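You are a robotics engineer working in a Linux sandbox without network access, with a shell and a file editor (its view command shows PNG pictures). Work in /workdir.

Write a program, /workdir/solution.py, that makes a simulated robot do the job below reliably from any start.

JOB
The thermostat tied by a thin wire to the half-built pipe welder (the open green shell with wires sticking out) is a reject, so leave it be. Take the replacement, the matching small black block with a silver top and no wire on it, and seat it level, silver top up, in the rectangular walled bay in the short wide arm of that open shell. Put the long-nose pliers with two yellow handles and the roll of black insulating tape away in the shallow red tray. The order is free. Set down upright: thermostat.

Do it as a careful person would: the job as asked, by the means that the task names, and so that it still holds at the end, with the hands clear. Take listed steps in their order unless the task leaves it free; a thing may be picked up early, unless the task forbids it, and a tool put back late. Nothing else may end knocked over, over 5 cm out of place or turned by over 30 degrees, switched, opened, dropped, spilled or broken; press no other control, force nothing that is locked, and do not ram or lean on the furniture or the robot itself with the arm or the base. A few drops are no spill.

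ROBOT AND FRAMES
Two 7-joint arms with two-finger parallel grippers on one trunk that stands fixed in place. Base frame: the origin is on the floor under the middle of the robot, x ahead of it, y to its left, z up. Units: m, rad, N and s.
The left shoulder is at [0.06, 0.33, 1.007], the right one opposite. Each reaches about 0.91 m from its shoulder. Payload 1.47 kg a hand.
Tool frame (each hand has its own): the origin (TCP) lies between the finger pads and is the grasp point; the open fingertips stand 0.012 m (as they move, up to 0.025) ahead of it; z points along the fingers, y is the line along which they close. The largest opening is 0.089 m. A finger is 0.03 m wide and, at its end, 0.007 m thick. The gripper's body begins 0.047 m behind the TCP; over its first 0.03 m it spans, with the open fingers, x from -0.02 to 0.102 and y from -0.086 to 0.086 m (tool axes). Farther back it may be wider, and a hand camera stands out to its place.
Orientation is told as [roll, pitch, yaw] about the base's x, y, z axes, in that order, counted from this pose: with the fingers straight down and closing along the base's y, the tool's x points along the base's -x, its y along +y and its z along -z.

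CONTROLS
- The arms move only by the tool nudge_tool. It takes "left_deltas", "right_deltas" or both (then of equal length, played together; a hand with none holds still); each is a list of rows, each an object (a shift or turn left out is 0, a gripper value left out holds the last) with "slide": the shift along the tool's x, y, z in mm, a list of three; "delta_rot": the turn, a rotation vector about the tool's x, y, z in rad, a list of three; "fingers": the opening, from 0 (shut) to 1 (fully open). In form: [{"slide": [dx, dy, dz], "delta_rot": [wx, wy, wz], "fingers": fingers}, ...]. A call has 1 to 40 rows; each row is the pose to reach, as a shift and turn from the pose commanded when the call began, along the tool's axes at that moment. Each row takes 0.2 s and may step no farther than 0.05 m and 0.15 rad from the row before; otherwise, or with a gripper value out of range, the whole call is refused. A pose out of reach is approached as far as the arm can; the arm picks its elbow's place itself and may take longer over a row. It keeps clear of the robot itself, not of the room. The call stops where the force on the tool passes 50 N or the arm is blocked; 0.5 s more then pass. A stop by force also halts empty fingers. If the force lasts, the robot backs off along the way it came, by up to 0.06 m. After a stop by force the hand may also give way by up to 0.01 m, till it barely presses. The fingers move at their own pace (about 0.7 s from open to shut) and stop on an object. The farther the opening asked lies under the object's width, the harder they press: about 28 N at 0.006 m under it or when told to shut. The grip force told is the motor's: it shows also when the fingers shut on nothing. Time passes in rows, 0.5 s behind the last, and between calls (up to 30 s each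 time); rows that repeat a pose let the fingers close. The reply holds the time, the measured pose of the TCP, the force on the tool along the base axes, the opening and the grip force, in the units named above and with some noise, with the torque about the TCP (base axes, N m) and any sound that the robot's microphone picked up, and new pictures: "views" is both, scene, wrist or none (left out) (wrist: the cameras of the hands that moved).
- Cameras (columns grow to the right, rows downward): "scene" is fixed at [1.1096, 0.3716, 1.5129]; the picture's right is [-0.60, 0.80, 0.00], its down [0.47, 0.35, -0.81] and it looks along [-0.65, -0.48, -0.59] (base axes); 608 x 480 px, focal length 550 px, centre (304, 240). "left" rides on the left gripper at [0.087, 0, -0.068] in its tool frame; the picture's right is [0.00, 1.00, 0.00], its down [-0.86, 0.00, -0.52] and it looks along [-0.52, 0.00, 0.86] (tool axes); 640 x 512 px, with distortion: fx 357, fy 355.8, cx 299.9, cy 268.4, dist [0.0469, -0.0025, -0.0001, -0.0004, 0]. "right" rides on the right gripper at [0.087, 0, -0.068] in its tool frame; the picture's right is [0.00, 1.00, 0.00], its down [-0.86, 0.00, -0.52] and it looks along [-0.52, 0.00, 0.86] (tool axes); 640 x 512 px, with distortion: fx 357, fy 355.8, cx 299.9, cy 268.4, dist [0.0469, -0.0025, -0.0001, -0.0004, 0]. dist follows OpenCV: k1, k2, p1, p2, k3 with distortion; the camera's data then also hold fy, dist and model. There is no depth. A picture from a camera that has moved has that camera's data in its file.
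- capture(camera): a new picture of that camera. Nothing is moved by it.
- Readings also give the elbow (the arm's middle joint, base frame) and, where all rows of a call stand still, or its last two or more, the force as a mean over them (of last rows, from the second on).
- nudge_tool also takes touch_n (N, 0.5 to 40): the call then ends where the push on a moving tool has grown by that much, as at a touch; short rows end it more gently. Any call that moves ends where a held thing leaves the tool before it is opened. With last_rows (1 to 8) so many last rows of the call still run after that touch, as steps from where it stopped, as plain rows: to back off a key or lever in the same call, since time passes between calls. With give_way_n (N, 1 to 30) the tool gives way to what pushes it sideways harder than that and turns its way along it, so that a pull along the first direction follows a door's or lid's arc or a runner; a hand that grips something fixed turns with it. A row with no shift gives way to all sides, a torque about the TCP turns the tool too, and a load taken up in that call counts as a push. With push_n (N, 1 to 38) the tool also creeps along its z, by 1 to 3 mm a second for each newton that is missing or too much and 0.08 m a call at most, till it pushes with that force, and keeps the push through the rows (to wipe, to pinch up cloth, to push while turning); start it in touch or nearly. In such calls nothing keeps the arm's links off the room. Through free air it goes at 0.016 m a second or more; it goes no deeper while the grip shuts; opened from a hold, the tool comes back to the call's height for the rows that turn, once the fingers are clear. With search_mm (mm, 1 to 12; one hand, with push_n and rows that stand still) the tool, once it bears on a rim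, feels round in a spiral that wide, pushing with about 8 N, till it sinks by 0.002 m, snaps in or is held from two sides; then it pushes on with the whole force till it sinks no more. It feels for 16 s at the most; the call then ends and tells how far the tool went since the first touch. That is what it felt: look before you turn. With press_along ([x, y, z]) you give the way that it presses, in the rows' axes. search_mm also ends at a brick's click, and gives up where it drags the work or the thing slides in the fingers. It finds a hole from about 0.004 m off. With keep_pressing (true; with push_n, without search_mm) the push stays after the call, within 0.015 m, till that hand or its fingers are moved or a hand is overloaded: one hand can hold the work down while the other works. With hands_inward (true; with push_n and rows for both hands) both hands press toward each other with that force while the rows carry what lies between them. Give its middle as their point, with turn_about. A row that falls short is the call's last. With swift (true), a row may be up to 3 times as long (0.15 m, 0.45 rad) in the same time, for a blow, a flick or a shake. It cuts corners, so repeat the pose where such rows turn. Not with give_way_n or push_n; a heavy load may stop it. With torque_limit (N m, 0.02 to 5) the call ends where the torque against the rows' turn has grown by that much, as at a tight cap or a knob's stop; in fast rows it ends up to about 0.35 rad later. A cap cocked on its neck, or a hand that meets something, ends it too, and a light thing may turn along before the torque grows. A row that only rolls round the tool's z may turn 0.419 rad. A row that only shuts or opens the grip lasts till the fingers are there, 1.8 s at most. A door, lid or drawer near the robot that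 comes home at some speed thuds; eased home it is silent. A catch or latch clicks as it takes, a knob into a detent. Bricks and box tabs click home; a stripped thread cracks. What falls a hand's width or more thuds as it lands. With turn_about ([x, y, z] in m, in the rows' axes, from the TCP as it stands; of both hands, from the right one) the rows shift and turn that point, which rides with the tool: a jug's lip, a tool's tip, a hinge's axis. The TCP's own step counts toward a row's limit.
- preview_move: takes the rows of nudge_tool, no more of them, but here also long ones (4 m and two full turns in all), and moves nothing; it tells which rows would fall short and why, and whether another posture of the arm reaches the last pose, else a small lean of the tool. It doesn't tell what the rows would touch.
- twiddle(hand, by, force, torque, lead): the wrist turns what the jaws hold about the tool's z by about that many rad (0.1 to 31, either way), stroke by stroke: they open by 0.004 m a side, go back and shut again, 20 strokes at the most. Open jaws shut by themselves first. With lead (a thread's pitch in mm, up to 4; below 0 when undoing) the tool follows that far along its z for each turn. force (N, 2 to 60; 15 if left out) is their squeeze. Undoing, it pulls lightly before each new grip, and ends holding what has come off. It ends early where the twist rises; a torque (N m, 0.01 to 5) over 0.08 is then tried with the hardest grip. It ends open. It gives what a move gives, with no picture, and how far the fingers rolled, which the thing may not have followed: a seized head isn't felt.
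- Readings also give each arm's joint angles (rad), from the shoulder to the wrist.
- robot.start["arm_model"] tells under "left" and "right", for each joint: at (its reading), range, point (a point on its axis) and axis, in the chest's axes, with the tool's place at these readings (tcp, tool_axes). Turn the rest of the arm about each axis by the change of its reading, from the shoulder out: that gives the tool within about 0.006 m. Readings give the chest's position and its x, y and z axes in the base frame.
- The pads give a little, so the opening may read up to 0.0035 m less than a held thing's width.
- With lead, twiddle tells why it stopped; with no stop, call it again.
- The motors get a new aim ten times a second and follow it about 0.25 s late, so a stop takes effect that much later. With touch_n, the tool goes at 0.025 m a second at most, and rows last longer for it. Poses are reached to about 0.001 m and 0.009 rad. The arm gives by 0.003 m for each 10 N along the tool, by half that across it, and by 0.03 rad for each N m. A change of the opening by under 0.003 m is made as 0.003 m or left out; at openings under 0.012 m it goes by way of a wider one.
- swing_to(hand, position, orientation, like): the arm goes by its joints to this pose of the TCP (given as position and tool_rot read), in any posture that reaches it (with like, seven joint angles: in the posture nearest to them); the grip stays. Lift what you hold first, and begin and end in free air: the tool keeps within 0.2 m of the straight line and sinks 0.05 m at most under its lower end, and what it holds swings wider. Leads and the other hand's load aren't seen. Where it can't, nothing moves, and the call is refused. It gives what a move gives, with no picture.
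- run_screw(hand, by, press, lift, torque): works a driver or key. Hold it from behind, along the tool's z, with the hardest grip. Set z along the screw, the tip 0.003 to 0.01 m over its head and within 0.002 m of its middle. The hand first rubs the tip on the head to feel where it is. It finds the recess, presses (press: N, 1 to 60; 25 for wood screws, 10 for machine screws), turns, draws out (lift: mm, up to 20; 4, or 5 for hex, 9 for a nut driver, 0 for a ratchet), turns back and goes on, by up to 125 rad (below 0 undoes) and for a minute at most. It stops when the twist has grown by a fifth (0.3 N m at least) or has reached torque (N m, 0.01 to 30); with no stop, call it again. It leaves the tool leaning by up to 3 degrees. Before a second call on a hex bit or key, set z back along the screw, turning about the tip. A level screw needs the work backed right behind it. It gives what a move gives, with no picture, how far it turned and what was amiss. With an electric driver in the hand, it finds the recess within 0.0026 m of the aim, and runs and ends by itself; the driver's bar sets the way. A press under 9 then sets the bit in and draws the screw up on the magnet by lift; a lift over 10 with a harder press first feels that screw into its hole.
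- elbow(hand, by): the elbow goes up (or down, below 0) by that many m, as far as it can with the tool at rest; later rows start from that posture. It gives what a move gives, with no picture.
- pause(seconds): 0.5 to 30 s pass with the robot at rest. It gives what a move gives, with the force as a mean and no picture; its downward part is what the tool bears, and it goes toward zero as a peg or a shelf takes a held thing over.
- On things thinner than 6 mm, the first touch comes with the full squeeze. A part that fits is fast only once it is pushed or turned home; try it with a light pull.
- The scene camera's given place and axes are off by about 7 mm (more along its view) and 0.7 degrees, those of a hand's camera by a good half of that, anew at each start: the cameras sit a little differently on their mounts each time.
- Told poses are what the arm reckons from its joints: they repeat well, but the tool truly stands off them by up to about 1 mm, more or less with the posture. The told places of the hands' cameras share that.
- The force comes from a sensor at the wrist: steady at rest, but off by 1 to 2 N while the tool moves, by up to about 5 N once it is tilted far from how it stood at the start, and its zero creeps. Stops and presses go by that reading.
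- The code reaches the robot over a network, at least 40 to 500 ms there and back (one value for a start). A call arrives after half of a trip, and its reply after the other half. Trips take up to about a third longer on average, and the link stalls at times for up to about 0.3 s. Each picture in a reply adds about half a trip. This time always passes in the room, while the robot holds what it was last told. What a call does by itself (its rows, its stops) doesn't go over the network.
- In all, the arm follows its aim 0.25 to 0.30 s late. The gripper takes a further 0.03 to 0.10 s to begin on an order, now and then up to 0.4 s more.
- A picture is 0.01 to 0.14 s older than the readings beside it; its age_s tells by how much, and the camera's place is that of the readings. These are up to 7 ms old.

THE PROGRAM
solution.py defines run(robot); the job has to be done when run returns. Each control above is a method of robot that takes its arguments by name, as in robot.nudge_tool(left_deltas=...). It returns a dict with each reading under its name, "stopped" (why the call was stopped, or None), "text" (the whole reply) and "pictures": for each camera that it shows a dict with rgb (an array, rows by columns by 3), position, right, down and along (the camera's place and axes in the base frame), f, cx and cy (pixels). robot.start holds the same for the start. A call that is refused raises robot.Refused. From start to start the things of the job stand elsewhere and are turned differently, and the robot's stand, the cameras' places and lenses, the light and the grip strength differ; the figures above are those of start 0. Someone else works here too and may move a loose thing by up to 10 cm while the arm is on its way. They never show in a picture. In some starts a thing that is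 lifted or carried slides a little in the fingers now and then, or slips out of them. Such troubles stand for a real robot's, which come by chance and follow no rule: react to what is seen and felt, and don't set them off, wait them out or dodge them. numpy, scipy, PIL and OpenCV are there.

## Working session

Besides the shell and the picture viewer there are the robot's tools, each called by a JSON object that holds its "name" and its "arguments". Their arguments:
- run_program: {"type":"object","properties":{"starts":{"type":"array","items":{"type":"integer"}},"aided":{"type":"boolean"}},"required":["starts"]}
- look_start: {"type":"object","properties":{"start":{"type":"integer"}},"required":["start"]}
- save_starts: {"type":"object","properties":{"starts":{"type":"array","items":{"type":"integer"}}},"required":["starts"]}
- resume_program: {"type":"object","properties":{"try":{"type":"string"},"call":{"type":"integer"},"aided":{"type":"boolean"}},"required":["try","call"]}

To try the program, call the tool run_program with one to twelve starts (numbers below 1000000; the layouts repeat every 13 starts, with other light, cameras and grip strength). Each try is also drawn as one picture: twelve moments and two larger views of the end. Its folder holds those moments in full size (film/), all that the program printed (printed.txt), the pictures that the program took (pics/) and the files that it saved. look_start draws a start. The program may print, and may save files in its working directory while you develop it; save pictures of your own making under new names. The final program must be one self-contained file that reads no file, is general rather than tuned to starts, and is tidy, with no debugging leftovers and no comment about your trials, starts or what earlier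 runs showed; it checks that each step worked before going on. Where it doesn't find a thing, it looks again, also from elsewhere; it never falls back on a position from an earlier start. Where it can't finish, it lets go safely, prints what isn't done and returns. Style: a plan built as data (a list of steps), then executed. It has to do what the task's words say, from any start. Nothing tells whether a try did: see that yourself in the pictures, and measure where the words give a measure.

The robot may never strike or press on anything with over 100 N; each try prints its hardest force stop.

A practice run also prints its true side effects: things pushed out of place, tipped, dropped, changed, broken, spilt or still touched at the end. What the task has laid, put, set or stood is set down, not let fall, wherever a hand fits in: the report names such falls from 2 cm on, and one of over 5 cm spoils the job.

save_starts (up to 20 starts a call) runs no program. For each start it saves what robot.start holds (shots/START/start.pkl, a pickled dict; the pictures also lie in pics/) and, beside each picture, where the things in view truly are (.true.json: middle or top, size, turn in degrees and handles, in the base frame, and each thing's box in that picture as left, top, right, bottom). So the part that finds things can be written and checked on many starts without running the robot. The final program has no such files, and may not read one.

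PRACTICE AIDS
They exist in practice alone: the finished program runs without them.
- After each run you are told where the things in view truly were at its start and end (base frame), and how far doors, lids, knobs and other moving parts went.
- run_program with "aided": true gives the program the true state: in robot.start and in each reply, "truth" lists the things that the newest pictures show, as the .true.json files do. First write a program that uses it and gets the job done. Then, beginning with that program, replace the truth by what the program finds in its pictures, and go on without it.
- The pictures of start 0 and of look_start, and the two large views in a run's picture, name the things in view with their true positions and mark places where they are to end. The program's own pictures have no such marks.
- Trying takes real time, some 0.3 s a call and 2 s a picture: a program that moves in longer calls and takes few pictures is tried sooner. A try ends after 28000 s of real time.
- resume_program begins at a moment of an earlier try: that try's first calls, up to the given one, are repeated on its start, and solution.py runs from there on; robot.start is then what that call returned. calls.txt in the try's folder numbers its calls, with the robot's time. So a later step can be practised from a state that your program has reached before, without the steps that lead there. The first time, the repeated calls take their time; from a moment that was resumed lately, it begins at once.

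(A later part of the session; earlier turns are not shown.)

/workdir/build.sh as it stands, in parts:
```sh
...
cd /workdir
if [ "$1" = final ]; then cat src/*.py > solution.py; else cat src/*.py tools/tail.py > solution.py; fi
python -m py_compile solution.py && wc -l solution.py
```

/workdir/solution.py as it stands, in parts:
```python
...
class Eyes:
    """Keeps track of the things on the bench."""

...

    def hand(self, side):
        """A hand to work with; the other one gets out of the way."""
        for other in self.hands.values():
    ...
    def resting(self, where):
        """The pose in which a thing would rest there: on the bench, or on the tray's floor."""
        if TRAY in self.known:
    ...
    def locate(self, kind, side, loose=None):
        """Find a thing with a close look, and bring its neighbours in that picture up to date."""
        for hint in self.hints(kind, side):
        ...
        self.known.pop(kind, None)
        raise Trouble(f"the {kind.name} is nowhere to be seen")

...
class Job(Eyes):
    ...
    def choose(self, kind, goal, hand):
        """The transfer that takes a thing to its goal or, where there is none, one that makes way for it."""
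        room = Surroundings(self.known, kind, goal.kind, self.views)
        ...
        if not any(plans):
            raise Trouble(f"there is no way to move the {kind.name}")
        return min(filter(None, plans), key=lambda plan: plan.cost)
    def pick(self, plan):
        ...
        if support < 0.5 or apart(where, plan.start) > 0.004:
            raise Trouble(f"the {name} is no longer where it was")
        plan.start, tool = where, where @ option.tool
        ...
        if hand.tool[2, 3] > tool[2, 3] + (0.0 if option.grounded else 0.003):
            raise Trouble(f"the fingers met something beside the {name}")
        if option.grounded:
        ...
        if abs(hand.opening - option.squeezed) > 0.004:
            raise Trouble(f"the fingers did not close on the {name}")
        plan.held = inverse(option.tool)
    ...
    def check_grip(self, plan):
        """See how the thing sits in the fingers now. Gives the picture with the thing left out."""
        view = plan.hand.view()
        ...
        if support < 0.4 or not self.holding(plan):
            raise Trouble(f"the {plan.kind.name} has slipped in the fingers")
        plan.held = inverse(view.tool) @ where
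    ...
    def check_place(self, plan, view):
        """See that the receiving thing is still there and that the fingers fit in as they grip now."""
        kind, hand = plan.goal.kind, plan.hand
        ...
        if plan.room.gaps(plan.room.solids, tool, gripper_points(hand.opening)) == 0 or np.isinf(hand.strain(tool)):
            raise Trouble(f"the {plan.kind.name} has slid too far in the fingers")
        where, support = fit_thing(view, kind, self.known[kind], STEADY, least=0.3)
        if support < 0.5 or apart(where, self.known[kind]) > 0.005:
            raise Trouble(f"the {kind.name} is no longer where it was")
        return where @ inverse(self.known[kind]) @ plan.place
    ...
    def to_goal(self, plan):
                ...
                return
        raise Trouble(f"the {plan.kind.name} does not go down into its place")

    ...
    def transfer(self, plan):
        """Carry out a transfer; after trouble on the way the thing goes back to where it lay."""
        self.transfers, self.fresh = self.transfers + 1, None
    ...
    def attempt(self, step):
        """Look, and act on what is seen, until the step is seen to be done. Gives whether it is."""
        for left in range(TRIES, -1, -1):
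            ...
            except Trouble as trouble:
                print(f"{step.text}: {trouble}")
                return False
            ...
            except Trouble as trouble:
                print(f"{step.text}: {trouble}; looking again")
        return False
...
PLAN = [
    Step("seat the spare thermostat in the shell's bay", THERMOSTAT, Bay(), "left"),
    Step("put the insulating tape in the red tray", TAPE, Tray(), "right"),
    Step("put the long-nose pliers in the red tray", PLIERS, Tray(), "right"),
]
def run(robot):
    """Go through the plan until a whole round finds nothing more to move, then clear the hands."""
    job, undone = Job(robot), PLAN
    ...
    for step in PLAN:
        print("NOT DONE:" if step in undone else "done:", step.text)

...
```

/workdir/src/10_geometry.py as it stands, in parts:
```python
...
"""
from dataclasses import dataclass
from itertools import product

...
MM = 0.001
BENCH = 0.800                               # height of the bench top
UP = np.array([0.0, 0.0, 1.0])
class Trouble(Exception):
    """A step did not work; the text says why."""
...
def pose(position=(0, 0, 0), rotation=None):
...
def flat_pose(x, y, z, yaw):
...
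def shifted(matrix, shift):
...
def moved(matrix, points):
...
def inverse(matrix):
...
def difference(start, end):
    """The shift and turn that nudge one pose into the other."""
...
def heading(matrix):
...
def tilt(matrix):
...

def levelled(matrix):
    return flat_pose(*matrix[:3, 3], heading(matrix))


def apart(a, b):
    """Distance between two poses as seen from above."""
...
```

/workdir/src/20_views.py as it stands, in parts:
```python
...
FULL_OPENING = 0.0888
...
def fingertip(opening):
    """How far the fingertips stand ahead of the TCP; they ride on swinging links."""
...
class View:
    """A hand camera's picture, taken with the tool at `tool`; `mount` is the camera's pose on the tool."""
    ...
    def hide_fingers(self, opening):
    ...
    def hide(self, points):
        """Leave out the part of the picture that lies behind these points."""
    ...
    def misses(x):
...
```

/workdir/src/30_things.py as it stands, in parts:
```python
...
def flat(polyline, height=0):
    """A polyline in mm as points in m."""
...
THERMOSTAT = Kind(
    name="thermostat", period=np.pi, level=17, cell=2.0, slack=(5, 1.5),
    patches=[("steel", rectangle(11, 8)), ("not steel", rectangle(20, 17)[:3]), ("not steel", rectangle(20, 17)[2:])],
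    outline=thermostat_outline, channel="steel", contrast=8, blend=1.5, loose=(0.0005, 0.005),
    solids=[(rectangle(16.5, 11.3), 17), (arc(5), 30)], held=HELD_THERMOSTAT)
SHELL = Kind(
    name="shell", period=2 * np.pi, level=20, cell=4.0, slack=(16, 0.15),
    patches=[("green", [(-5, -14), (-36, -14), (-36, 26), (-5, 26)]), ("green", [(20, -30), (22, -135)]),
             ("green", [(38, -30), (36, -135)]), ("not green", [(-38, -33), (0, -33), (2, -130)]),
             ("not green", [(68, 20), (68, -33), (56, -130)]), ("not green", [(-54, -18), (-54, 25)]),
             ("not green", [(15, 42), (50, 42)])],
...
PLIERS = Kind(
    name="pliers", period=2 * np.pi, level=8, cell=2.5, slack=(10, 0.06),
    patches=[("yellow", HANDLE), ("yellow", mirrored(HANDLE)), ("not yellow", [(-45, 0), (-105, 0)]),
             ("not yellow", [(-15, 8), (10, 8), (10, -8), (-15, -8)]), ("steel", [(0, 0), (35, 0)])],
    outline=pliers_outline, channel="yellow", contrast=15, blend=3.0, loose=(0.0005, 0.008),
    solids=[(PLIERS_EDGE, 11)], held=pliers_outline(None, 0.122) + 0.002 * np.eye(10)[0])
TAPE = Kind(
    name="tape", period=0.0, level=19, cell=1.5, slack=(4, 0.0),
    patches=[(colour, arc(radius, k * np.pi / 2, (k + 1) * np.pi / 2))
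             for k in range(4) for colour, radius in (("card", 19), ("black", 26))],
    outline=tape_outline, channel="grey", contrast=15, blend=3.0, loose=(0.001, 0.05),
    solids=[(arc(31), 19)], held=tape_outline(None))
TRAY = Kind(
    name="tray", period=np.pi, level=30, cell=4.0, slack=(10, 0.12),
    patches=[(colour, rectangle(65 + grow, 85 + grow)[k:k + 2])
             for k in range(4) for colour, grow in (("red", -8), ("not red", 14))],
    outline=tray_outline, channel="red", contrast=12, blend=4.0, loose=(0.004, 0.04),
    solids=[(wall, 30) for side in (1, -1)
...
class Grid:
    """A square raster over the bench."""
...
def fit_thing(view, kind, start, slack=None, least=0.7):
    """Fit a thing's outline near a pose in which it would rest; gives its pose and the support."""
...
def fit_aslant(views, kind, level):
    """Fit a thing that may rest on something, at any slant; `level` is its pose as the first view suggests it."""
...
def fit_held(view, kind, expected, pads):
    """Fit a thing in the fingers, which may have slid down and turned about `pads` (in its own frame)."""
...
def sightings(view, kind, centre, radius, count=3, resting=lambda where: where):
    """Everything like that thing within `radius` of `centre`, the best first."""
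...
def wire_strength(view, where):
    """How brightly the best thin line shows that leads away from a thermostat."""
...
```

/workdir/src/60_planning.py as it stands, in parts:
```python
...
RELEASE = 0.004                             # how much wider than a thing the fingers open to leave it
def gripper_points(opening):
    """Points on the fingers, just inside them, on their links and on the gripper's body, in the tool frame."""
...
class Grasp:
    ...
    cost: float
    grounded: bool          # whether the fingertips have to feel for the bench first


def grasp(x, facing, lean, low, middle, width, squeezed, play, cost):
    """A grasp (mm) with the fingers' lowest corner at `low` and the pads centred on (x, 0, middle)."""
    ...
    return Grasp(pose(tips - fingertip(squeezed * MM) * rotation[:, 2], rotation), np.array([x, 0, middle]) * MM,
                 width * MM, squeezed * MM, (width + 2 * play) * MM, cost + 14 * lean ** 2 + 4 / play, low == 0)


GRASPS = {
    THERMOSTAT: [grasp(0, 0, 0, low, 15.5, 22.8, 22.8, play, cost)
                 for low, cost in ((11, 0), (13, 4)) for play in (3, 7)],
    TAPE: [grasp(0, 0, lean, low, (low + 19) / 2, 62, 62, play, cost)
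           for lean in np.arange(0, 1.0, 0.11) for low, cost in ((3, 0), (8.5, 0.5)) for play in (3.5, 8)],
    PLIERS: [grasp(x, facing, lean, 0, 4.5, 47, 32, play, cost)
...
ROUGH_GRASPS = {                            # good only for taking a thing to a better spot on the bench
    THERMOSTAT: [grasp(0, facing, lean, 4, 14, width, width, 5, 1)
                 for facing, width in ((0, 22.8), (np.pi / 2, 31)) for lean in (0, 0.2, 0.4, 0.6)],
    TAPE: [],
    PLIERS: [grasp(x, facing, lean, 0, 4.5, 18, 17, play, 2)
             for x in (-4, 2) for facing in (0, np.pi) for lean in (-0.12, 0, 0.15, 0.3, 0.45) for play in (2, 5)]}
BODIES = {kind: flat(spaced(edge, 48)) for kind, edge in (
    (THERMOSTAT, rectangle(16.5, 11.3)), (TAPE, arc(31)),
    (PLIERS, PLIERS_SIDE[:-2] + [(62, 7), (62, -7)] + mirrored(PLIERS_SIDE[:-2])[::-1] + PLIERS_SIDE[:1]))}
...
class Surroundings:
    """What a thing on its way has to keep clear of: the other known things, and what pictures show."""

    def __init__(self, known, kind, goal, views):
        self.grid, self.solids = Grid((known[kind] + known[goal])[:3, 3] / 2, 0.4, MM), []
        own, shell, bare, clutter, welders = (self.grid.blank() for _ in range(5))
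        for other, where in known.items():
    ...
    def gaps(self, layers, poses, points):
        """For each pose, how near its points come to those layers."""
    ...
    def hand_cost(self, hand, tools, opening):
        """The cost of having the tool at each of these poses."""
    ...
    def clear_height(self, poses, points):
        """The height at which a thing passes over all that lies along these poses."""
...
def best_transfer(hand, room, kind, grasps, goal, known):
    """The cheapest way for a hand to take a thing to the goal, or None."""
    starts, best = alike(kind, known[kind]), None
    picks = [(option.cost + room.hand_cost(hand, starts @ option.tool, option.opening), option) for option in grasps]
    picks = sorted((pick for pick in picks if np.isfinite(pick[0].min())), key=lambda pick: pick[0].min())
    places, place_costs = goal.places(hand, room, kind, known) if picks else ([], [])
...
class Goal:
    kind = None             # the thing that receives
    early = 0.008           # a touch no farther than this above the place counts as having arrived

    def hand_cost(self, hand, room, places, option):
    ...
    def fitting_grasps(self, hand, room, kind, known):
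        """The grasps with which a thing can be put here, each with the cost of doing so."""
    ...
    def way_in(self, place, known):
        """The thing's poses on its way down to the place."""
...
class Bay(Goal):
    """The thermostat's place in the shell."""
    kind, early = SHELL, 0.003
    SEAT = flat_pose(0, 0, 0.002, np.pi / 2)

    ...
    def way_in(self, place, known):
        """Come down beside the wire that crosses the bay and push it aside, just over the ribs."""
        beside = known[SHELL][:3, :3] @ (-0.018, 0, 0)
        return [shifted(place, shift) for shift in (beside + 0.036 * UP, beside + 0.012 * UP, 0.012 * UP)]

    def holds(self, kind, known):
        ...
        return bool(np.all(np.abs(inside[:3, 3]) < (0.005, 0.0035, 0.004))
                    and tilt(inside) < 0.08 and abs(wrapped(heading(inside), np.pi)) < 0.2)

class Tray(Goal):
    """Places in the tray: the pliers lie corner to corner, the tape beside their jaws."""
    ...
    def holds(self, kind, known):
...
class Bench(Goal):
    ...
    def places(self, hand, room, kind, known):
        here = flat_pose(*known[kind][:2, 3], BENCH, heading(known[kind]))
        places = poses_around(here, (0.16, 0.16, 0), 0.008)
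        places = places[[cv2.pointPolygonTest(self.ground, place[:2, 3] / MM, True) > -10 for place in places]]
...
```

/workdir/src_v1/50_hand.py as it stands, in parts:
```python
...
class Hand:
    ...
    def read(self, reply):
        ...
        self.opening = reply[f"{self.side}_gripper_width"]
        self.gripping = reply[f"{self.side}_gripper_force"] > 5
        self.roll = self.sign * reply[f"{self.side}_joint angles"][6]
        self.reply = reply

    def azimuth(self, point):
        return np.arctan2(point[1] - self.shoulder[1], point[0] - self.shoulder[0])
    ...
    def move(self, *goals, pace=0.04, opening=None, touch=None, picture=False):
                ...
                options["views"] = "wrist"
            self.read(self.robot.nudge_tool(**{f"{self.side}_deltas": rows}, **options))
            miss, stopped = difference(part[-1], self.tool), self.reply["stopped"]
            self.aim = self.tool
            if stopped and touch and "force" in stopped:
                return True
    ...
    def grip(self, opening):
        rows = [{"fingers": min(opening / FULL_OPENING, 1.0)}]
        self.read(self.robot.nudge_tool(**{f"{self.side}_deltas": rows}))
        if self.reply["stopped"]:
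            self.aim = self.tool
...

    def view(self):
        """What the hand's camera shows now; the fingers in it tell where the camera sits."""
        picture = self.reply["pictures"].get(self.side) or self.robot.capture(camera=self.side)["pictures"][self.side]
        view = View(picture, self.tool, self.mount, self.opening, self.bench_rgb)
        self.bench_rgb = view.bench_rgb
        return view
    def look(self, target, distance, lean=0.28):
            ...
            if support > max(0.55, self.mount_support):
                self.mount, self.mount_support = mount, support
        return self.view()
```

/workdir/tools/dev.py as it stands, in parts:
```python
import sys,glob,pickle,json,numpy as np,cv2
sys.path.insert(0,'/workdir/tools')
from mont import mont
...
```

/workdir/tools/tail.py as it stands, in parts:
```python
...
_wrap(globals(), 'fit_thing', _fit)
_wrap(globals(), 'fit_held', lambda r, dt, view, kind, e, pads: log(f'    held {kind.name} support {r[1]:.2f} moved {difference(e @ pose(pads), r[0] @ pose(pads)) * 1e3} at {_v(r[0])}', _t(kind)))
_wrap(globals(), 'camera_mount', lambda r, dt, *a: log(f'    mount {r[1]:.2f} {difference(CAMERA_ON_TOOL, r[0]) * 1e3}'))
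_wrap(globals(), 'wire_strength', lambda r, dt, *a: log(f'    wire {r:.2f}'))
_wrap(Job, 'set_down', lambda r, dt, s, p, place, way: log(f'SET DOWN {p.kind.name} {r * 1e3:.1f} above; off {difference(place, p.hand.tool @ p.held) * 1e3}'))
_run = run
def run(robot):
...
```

```bash
cd /workdir && cat > src/70_job.py <<'EOF'


# ---------------------------------------------------------------- knowing where things are

KINDS = (SHELL, TRAY, PLIERS, TAPE, THERMOSTAT)
CLOSE_LOOKS = {THERMOSTAT: (0, 0.18), SHELL: (0, 0.20), TAPE: (0, 0.22),        # aim along the thing, distance
               PLIERS: (-0.04, 0.24), TRAY: (0, 0.27)}
WIDE_LOOKS = [("right", (0.73, -0.28), 0.52, 0.55), ("left", (0.68, 0.10), 0.45, 0.5),  # hand, aim, distance, lean
              ("right", (0.62, -0.10), 0.32, 0.3), ("right", (0.62, -0.42), 0.32, 0.3),
              ("right", (0.85, -0.45), 0.34, 0.6), ("right", (0.85, -0.12), 0.34, 0.6),
              ("left", (0.62, 0.25), 0.32, 0.3), ("left", (0.82, 0.15), 0.34, 0.55)]
FAINT, SURE = 0.2, 0.68                     # qualities of a sighting
BASELINE = 0.06                             # between two pictures that show a thing in depth
WIRE_REACH = (0.06, 0.17)                   # how near to the bay and how far from it the reject can lie
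WIRE = 0.18                                 # how brightly its wire shows at least


class Eyes:
    """Keeps track of the things on the bench."""

    def __init__(self, robot):
        self.hands = {side: Hand(robot, side) for side in ("left", "right")}
        self.known, self.handled, self.ground, self.wide_views, self.close_views = {}, set(), [], [], []

    def hand(self, side):
        """A hand to work with; the other one gets out of the way."""
        for other in self.hands.values():
            if other.side != side:
                other.park()
        return self.hands[side]

    def nearest(self, where, side):
        """The side to look from: the given one unless the other is much nearer."""
        return min(self.hands, key=lambda near: apart(pose(self.hands[near].shoulder), where) - 0.22 * (near == side))

    def note(self, kind, where):
        self.known[kind] = where
        self.ground.append(where[:3, 3])

    def resting(self, where):
        """The pose in which a thing would rest there: on the bench, or on the tray's floor."""
        if TRAY in self.known:
            inside = inverse(self.known[TRAY]) @ where
            if np.all(np.abs(inside[:2, 3]) < Tray.INSIDE):
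                return self.known[TRAY] @ flat_pose(*inside[:2, 3], Tray.FLOOR, heading(inside))
        return on_bench(where)

    def spot(self, view, kind, centre, radius, least):
        count = 8 if kind is THERMOSTAT and radius > 0.1 else 3
        found = sightings(view, kind, centre, radius, count, on_bench if kind is TRAY else self.resting)
        return [sighting for sighting in found if sighting.quality > least]

    def may_be_reject(self, kind, where):
        return kind is THERMOSTAT and (
            SHELL not in self.known or WIRE_REACH[0] < apart(where, self.known[SHELL]) < WIRE_REACH[1])

    def wide_look(self, side, aim, distance, lean):
        return self.hand(side).look(np.array([*aim, BENCH]), distance, lean)

    def survey(self):
        for look in WIDE_LOOKS[:2]:
            self.wide_views.append(self.wide_look(*look))
            for kind in (kind for kind in KINDS if kind not in self.known):
                for sighting in self.spot(self.wide_views[-1], kind, look[1], 0.36, SURE):
                    if kind not in self.known and not self.may_be_reject(kind, sighting.pose):
                        self.note(kind, sighting.pose)

    def candidates(self, view, kind, centre, radius):
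        found = self.spot(view, kind, centre, radius, FAINT)
        found.sort(key=lambda sighting: 0.2 * self.may_be_reject(kind, sighting.pose) - sighting.quality)
        return [sighting.pose for sighting in found[:3]]

    def hints(self, kind, side):
        """Places worth a close look: where the thing was last, then what ever wider looks suggest."""
        if kind in self.known:
            last = self.known[kind]
            yield last
            yield from self.candidates(self.close_views[-1], kind, last[:2, 3], 0.13)[:1]
            view = self.wide_look(self.nearest(last, side), last[:2, 3], 0.34, 0.3)
            yield from self.candidates(view, kind, last[:2, 3], 0.2)
        for look in sorted(WIDE_LOOKS, key=lambda look: look[0] != side):
            yield from self.candidates(self.wide_look(*look), kind, look[1], 0.25)

    def inspect(self, kind, hint, side):
        """The thing's pose if a close look shows it at the hint; where it may lie aslant, two looks."""
        hand, (along, distance) = self.hand(self.nearest(hint, side)), CLOSE_LOOKS[kind]
        view = hand.look(moved(on_bench(hint), (along, 0, 0.015)), distance)
        self.close_views = self.close_views[-2:] + [view]
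        best = next(iter(self.spot(view, kind, hint[:2, 3], 0.03, FAINT)), None)
        if best is None or self.may_be_reject(kind, best.pose) and wire_strength(view, best.pose) > WIRE:
            return None
        if best.quality > SURE and kind not in self.handled:
            return best.pose
        where, support = fit_aslant([view, hand.look_aside(BASELINE * best.pose[:3, 1])], kind, best.pose)
        lie = inverse(self.resting(where)) @ where
        if best.quality > SURE and abs(lie[2, 3]) < 0.003 and tilt(lie) < 0.08:
            return best.pose
        return where if support > SURE else None

    def locate(self, kind, side):
        """Find a thing with a close look, and bring its neighbours in that picture up to date."""
        tried = []
        for hint in self.hints(kind, side):
            if all(apart(hint, other) > 0.015 for other in tried):
                tried.append(hint)
                where = self.inspect(kind, hint, side)
                if where is not None:
                    break
        else:
            self.known.pop(kind, None)
            raise Trouble(f"the {kind.name} is nowhere to be seen")
        self.note(kind, where)
        for other, last in self.known.items():
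            if other not in (kind, SHELL) and apart(last, where) < 0.17:
                for sighting in self.spot(self.close_views[-1], other, last[:2, 3], 0.012, 0.8)[:1]:
                    self.known[other] = sighting.pose


# ---------------------------------------------------------------- moving things

TOUCH = 4.0                                 # N
STEADY = (4, 0.08)                          # how far a thing just seen may seem to have moved: mm, rad
TRIES, ROUNDS = 5, 4


class Job(Eyes):

    def __init__(self, robot):
        super().__init__(robot)
        self.transfers, self.misses = 0, Counter()

    def choose(self, kind, goal, hand):
        """The transfer that takes a thing to its goal or, where there is none, one that makes way for it."""
        room = Surroundings(self.known, kind, goal.kind, self.wide_views + self.close_views, self.misses)
        plan = best_transfer(hand, room, kind, GRASPS[kind], goal, self.known)
        if plan:
            return plan
        grasps = goal.fitting_grasps(hand, room, kind, self.known)
        if not grasps and kind is PLIERS and TAPE in self.known and goal.holds(TAPE, self.known):
            return self.choose(TAPE, goal, hand)
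        plans = [best_transfer(helper, room, kind, ROUGH_GRASPS[kind], Bench(hand, grasps, self.ground), self.known)
                 for helper in self.hands.values() if grasps]
        if not any(plans):
            raise Trouble(f"there is no way to move the {kind.name}")
        return min(filter(None, plans), key=lambda plan: plan.cost)

    def pick(self, plan):
        hand, option, name = self.hand(plan.hand.side), plan.grasp, plan.kind.name
        tool = plan.start @ option.tool
        hand.travel(shifted(tool, 0.03 * UP - 0.025 * tool[:3, 2]), opening=option.opening, picture=True)
        where, support = fit_thing(hand.view(), plan.kind, plan.start, STEADY, least=0.4)
        if support < 0.5 or apart(where, plan.start) > 0.004:
            raise Trouble(f"the {name} is no longer where it was")
        plan.start, tool, way_down = where, where @ option.tool, -where[:3, 2]
        self.handled.add(plan.kind)
        hand.move(shifted(tool, -0.03 * way_down), pace=0.015)
        met = hand.move(tool, pace=0.005, touch=TOUCH)
        if option.grounded and not met:
            hand.move(shifted(tool, 0.009 * way_down), pace=0.0015, touch=TOUCH)
        if hand.tool[2, 3] > tool[2, 3] + (0.0 if option.grounded else 0.003):
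            self.misses[option] += 1
            raise Trouble(f"the fingers met something beside the {name}")
        if option.grounded:
            hand.move(hand.aim @ pose((0, 0, fingertip(option.opening) - fingertip(option.width))))
        hand.grip(0.0)
        if abs(hand.opening - option.squeezed) > 0.004:
            self.misses[option] += 1
            raise Trouble(f"the fingers did not close on the {name}")
        plan.held = inverse(option.tool)
        plan.held[::2, 3] = (inverse(hand.tool) @ where)[::2, 3]

    @staticmethod
    def check_grip(plan):
        """See how the thing sits in the fingers now. Gives the picture with the thing left out."""
        view = plan.hand.view(fingers=True)
        where, support = fit_held(view, plan.kind, view.tool @ plan.held, plan.grasp.pads)
        if support < 0.4 or not plan.hand.holding:
            plan.held = inverse(view.tool) @ shifted(view.tool @ plan.held, -0.008 * UP)
            raise Trouble(f"the {plan.kind.name} has slipped in the fingers")
        plan.held = inverse(view.tool) @ where
        view.hide_fingers(plan.hand.opening)
        for polygon, height in plan.kind.solids:
            view.hide(moved(where, np.vstack([flat(polygon), flat(polygon, height)])))
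        return view

    def check_place(self, plan, view):
        """See that the receiving thing is still there and that the fingers fit in as they grip now."""
        kind, hand, room = plan.goal.kind, plan.hand, plan.room
        tool = plan.place @ inverse(plan.held)
        if room.gaps(room.solids, tool, gripper_points(hand.opening)) == 0 or np.isinf(hand.strain(tool)):
            raise Trouble(f"the {plan.kind.name} has slid too far in the fingers")
        where, support = fit_thing(view, kind, self.known[kind], STEADY, least=0.3)
        if support < 0.5 or apart(where, self.known[kind]) > 0.005:
            raise Trouble(f"the {kind.name} is no longer where it was")
        return where @ inverse(self.known[kind]) @ plan.place

    def carry(self, plan, target):
        """Lift the thing just over what is in its way, and take it across to above `target`."""
        hand, grip = plan.hand, inverse(plan.held)
        way = hand.between(hand.aim, target @ grip, np.linspace(0, 1, 60), hand.roll) @ plan.held
        height = max(plan.room.clear_height(way, BODIES[plan.kind]), target[2, 3], way[0, 2, 3])
        hand.move(shifted(hand.aim, (height - way[0, 2, 3]) * UP), pace=0.008, picture=True)
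        return shifted(target, (height - target[2, 3]) * UP)

    @staticmethod
    def set_down(plan, place, way):
        """Lower the thing along `way` and on to its place, until something touches."""
        hand, grip = plan.hand, inverse(plan.held)
        if not hand.move(*[where @ grip for where in way], pace=0.004, touch=TOUCH + 2):
            hand.move(shifted(place, -0.012 * UP) @ grip, pace=0.0015, touch=TOUCH)

    @staticmethod
    def arrived(plan, place):
        """Whether the thing is down, or the fingertips are as far in as they can go."""
        tool = inverse(place) @ plan.hand.tool
        tips = moved(tool, gripper_points(plan.hand.opening))[:, 2].min()
        return min((tool @ plan.held)[2, 3], tips - plan.goal.ledge) < plan.goal.early

    def to_bench(self, plan, place):
        plan.hand.move(self.carry(plan, place) @ inverse(plan.held), pace=0.012)
        self.set_down(plan, place, [shifted(place, 0.008 * UP)])

    def to_goal(self, plan):
        for aside in (0, 0.0015, -0.0015):
            over, before = self.carry(plan, plan.goal.way_in(plan.place, self.known)[0]), plan.held
            self.check_grip(plan)
            if not aside and -difference(before, plan.held)[2] > plan.grasp.reserve:
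                raise Trouble(f"the {plan.kind.name} is sliding out of the fingers")
            plan.hand.move(over @ inverse(plan.held), pace=0.02, picture=True)
            place = self.check_place(plan, self.check_grip(plan)) @ pose((0, aside, 0))
            self.set_down(plan, place, plan.goal.way_in(place, self.known))
            if not self.arrived(plan, place):
                self.check_grip(plan)
            if self.arrived(plan, place):
                return place
        raise Trouble(f"the {plan.kind.name} does not go down into its place")

    def put_back(self, plan):
        """Take the thing back to where it lay or, if the arm is kept from that, straight down."""
        try:
            self.to_bench(plan, plan.start)
        except Trouble:
            if plan.hand.holding:
                plan.hand.move(shifted(plan.hand.aim, -0.07 * UP), pace=0.003, touch=TOUCH)

    def let_go(self, plan):
        hand = plan.hand
        if plan.held is not None:
            self.known[plan.kind] = hand.tool @ plan.held
        if hand.holding:
            hand.grip(max(hand.opening, plan.grasp.width) + RELEASE)

    @staticmethod
    def press_home(hand, place, press):
        """Press a thing down with the fingertips, held as for the grasp `press`."""
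        tool = place @ press.tool
        hand.move(shifted(tool, 0.012 * UP), pace=0.006)
        hand.grip(press.width)
        hand.move(shifted(tool, -0.003 * UP), pace=0.0015, touch=TOUCH)

    def transfer(self, plan):
        """Carry out a transfer; after trouble on the way the thing goes back to where it lay."""
        self.transfers += 1
        try:
            self.pick(plan)
            place = self.to_goal(plan) if plan.goal.kind else self.to_bench(plan, plan.place)
        except Trouble:
            if plan.held is not None and plan.hand.holding:
                self.put_back(plan)
            raise
        finally:
            self.let_go(plan)
        if plan.goal.press:
            self.press_home(plan.hand, place, plan.goal.press)

    def attempt(self, step):
        """Look, and act on what is seen, until the step is seen to be done. Gives whether it is."""
        for left in range(TRIES, -1, -1):
            try:
                self.locate(step.goal.kind, step.side)
                self.locate(step.thing, step.side)
                if step.goal.holds(step.thing, self.known):
                    return True
                plan = self.choose(step.thing, step.goal, self.hands[step.side])
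            except Trouble as trouble:
                print(f"{step.text}: {trouble}")
                return False
            try:
                if left:
                    self.transfer(plan)
            except Trouble as trouble:
                print(f"{step.text}: {trouble}; looking again")
        return False


# ---------------------------------------------------------------- the plan

@dataclass
class Step:
    text: str
    thing: Kind
    goal: Goal
    side: str


PLAN = [
    Step("seat the spare thermostat in the shell's bay", THERMOSTAT, Bay(), "left"),
    Step("put the insulating tape in the red tray", TAPE, Tray(), "right"),
    Step("put the long-nose pliers in the red tray", PLIERS, Tray(), "right"),
]


def run(robot):
    """Go through the plan until a whole round finds nothing more to move, then clear the hands."""
    job, undone = Job(robot), PLAN
    try:
        job.survey()
        for _ in range(ROUNDS):
            transfers = job.transfers
            undone = [step for step in PLAN if not job.attempt(step)]
            if job.transfers == transfers:
                break
        for hand in job.hands.values():
            hand.park()
    except Trouble as trouble:
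        print("stopped:", trouble)
    for step in PLAN:
        print("NOT DONE:" if step in undone else "done:", step.text)
EOF
cat > /tmp/e.py <<'EOF'
import sys; sys.path.insert(0,'/workdir/tools')
from sub import sub
sub('src/10_geometry.py',
("from dataclasses import dataclass\n","from collections import Counter\nfrom dataclasses import dataclass\n"),
('''def levelled(matrix):
    return flat_pose(*matrix[:3, 3], heading(matrix))
''','''def on_bench(matrix):
    return flat_pose(*matrix[:2, 3], BENCH, heading(matrix))
'''))
sub('src/50_hand.py',
('''        self.gripping = reply[f"{self.side}_gripper_force"] > 5
''','''        self.holding = reply[f"{self.side}_gripper_force"] > 5 and self.opening > 0.003
'''),
('''    def azimuth(self, point):''','''    def nudge(self, rows, **options):
        try:
            self.read(self.robot.nudge_tool(**{f"{self.side}_deltas": rows}, **options))
        except self.robot.Refused as refusal:
            raise Trouble(f"the {self.side} arm refused: {refusal}") from refusal

    def azimuth(self, point):'''),
('''            self.read(self.robot.nudge_tool(**{f"{self.side}_deltas": rows}, **options))
            miss,''','''            self.nudge(rows, **options)
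            miss,'''),
('''        rows = [{"fingers": min(opening / FULL_OPENING, 1.0)}]
        self.read(self.robot.nudge_tool(**{f"{self.side}_deltas": rows}))
''','''        self.nudge([{"fingers": min(opening / FULL_OPENING, 1.0)}])
'''),
('''    def view(self):
        """What the hand's camera shows now; the fingers in it tell where the camera sits."""
        picture = self.reply["pictures"].get(self.side) or self.robot.capture(camera=self.side)["pictures"][self.side]
        view = View(picture, self.tool, self.mount, self.opening, self.bench_rgb)
''','''    def view(self, fingers=False):
        """What the hand's camera shows now, with or without the part where the fingers are."""
        picture = self.reply["pictures"].get(self.side) or self.robot.capture(camera=self.side)["pictures"][self.side]
        view = View(picture, self.tool, self.mount, None if fingers else self.opening, self.bench_rgb)
'''),
('''                self.mount, self.mount_support = mount, support
        return self.view()
''','''                self.mount, self.mount_support = mount, support
        return self.view()

    def look_aside(self, shift):
        """Look again after a shift to that side or the opposite one, whichever is nearer to the shoulder."""
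        self.move(shifted(self.aim, np.copysign(1, shift @ (self.shoulder - self.aim[:3, 3])) * shift), picture=True)
        return self.view()
'''))
sub('src/60_planning.py',
('''    grounded: bool          # whether the fingertips have to feel for the bench first
''','''    grounded: bool          # whether the fingertips have to feel for the bench first
    reserve: float          # how far the thing may slide down and still be held well
'''),
('''(width + 2 * play) * MM, cost + 14 * lean ** 2 + 4 / play, low == 0)''','''(width + 2 * play) * MM, cost + 14 * lean ** 2 + 4 / play,
                 low == 0, 0.6 * rise * MM)'''),
('''for low, cost in ((11, 0), (13, 4)) for play in (3, 7)],''','''for low, cost in ((6.5, 0), (10, 4)) for play in (3, 7)],'''),
('''for lean in (0, 0.2, 0.4, 0.6)],
    TAPE: [],''','''for lean in (0, 0.2, 0.4, 0.6)]
    + [grasp(0, facing, 0, 21, 28, 6, 6, 5, 4) for facing in (0, np.pi / 4, np.pi / 2, -np.pi / 4)],     # by the stem
    TAPE: [],'''),
('''    def __init__(self, known, kind, goal, views):
        self.grid, self.solids = Grid((known[kind] + known[goal])[:3, 3] / 2, 0.4, MM), []
''','''    def __init__(self, known, kind, goal, views, misses):
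        self.grid, self.solids, self.misses = Grid((known[kind] + known[goal])[:3, 3] / 2, 0.4, MM), [], misses
'''),
('''    picks = [(option.cost + room.hand_cost(hand, starts @ option.tool, option.opening), option) for option in grasps]
''','''    picks = [(option.cost + 2 * room.misses[option] + room.hand_cost(hand, starts @ option.tool, option.opening), option)
             for option in grasps]
'''),
('''    early = 0.008           # a touch no farther than this above the place counts as having arrived
''','''    ledge = 0.0             # how far above the place the fingertips find something to rest on
    early = 0.008           # a touch no farther up than this counts as having arrived
    press = None            # how the fingers press a thing home
'''),
('''    kind, early = SHELL, 0.003
''','''    kind, ledge, early = SHELL, 0.0084, 0.004
    press = grasp(0, 0, 0, 17, 25, 14, 14, 1, 0)        # a fingertip on either side of the stem
'''),
("beside + 0.012 * UP, 0.012 * UP)]","beside + 0.0135 * UP, 0.0135 * UP)]"),
("and tilt(inside) < 0.08 and","and tilt(inside) < 0.13 and"),
("        here = flat_pose(*known[kind][:2, 3], BENCH, heading(known[kind]))\n","        here = on_bench(known[kind])\n"),
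)
sub('tools/tail.py',
("""_wrap(Job, 'set_down', lambda r, dt, s, p, place, way: log(f'SET DOWN {p.kind.name} {r * 1e3:.1f} above; off {difference(place, p.hand.tool @ p.held) * 1e3}'))
""","""_wrap(Job, 'set_down', lambda r, dt, p, place, way: log(f'SET DOWN {p.kind.name} off {difference(place, p.hand.tool @ p.held) * 1e3} tips {moved(inverse(place) @ p.hand.tool, gripper_points(p.hand.opening))[:, 2].min() * 1e3:.1f}'))
_wrap(Job, 'press_home', lambda r, dt, hand, place, press: log(f'SET PRESSED off {difference(place, hand.tool @ inverse(press.tool)) * 1e3}'))
Job.set_down, Job.press_home = staticmethod(Job.set_down), staticmethod(Job.press_home)
_wrap(globals(), 'fit_aslant', lambda r, dt, views, kind, level: log(f'    aslant {kind.name} support {r[1]:.2f} at {_v(r[0])} {dt:.1f}s', _t(kind)))
"""),
("at {_v(r[0])}', _t(kind)))\n_wrap(globals(), 'camera_mount'","at {_v(r[0])} {dt:.1f}s', _t(kind)))\n_wrap(globals(), 'camera_mount'"))
EOF
python /tmp/e.py && ./build.sh && cd tools && for k in th ta pl; do python t1.py $k | grep '==\|MISS'; done; cat p1.py
```

```text
1432 solution.py
== surveyL [-0.58 -0.51 -0.04  0.11] [0.9  0.81 0.05 0.45] 35.6s
== thermostat [-0.24  0.06  0.37  0.08] [0.32 0.48 0.18 0.25] 5.4s
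thermostat_hover 8 MISS | bad 0.99 0.70 (0.60 0.00)
== thermostat_hover [-0.54  0.06  0.24 -0.1 ] [0.66 0.97 0.59 0.28] 7.2s
== pliers [-0.83  0.61 -0.26  0.08] [0.73 1.07 0.19 0.54] 6.9s
surveyR 11 MISS | bad 0.61 0.15 (0.57 -0.17) 0.62 0.02 (0.44 -0.29) 0.61 0.02 (0.56 -0.14)
== surveyR [-0.52  0.35 -0.14  0.  ] [1.19 0.56 1.13 0.  ] 6.2s
== tape [-0.05  0.17 -0.76  0.  ] [0.7  0.7  1.08 0.  ] 2.8s
== tray [-0.81 -0.33 -0.13  0.  ] [0.82 1.01 1.15 0.  ] 1.6s
== surveyR [-0.42  0.21  0.01 -0.34] [1.08 0.8  0.03 0.35] 14.3s
== pliers [-0.44 -0.01 -0.05  0.1 ] [0.48 0.87 0.06 0.2 ] 5.8s
from dev import *
import time
class Fake:
    def __init__(s,st): s.start=st
def seen(s):
    T,D=data(s); T={**T,**{t['name']:t for t in D['start']['truth']}}
    known={}
    for kind,tag in ((THERMOSTAT,'thermostat'),(SHELL,'shell'),(PLIERS,'pliers'),(TAPE,'tape'),(TRAY,'tray')):
        TT={**T,**{t['name']:t for t in D[tag]['truth']}}
        t=true_pose(TT,kind); v=views(s,tag,D)
        F=sightings(v,kind,t[:3,3],0.05)
        known[kind]=F[0].pose if F else t
    return known,D
def show(room,known,tr,kind,half=0.25):
    g=room.grid; im=np.full((g.count,g.count,3),255,np.uint8)
    im[room.not_bare[0][0]==0]=(230,230,200)
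    im[room.clutter[0][0]==0]=(170,170,170)
    for d,top in room.solids: im[d==0]=(0,0,160)
    def dots(P,c):
        for u in g.cells(P): cv2.circle(im,(int(u[0]),int(u[1])),1,c,-1)
    dots(moved(known[kind],BODIES[kind]),(0,160,0))
    if tr:
        dots(moved(tr.place,BODIES[kind]),(0,160,0))
        for w,o in ((tr.start,tr.grasp.opening),(tr.place,tr.grasp.width+RELEASE)):
            P=moved(w@tr.grasp.tool,gripper_points(o)); dots(P[P[:,2]<BENCH+0.035],(255,0,0))
    mid=(known[kind][:3,3]+(tr.place[:3,3] if tr else known[kind][:3,3]))/2; c=g.cells(mid).astype(int); h=int(half*1000)
    im=im[max(c[1]-h,0):c[1]+h,max(c[0]-h,0):c[0]+h]
    return np.ascontiguousarray(im.transpose(1,0,2)[::-1,::-1])
if __name__=='__main__':
    ims=[];lab=[]
    for s in map(int,sys.argv[1:] or range(1,13)):
        known,D=seen(s); ground=[w[:3,3] for w in known.values()]; robot=Fake(D['start']); L,R=Hand(robot,'left'),Hand(robot,'right')
        for kind,dest,hand,tags in ((THERMOSTAT,Bay(),L,('surveyL','shell','thermostat')),(TAPE,Tray(),R,('surveyR','tray','tape')),(PLIERS,Tray(),R,('surveyR','tray','pliers'))):
            t0=time.time()
            room=Surroundings(known,kind,dest.kind,[views(s,t,D) for t in tags]); t1=time.time()
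            tr=best_transfer(hand,room,kind,GRASPS[kind],dest,known); t2=time.time()
            if not tr:
                tr=best_transfer(hand,room,kind,ROUGH_GRASPS[kind],Bench(hand,dest.fitting_grasps(hand,room,kind,known),ground),known)
                if tr:
                    print('   relocate',vec(inverse(tr.start)@tr.place),tr.cost,vec(tr.grasp.tool)); ims.append(show(room,known,tr,kind,0.19)); lab.append(f'{s} reloc')
                    known[kind]=tr.place; tr=best_transfer(hand,room,kind,GRASPS[kind],dest,known)
            t3=time.time(); places=[]
            msg='NONE'
            if tr:
                a,b=tr.start@tr.grasp.tool,tr.place@tr.grasp.tool
                ins=inverse(known[dest.kind])@tr.place
                msg='cost %.1f grasp x %.0f z %.0f open %.0f lean %.0f pickgap %.1f placegap %.1f bodygap %.1f turn %.0f at (%.0f %.0f)'%(tr.cost,tr.grasp.tool[0,3]*1e3,tr.grasp.tool[2,3]*1e3,tr.grasp.opening*1e3,np.degrees(np.arccos(-a[2,2])),1e3*room.gaps(room.solids,a,gripper_points(tr.grasp.opening)),1e3*room.gaps(room.solids,b,gripper_points(tr.grasp.width+RELEASE)),1e3*room.gaps(room.solids,tr.place,BODIES[kind]),np.degrees(wrapped(heading(tr.place)-heading(tr.start))),*(ins[:2,3]*1e3))
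            print(s,kind.name,len(places),msg,'%.1f %.1f %.1f'%(t1-t0,t2-t1,t3-t2))
            if kind is not THERMOSTAT: ims.append(show(room,known,tr,kind,0.19)); lab.append(f'{s} {kind.name}')
            if tr: known[kind]=tr.place
    mont(ims,6,'view/a.png',lab)
```

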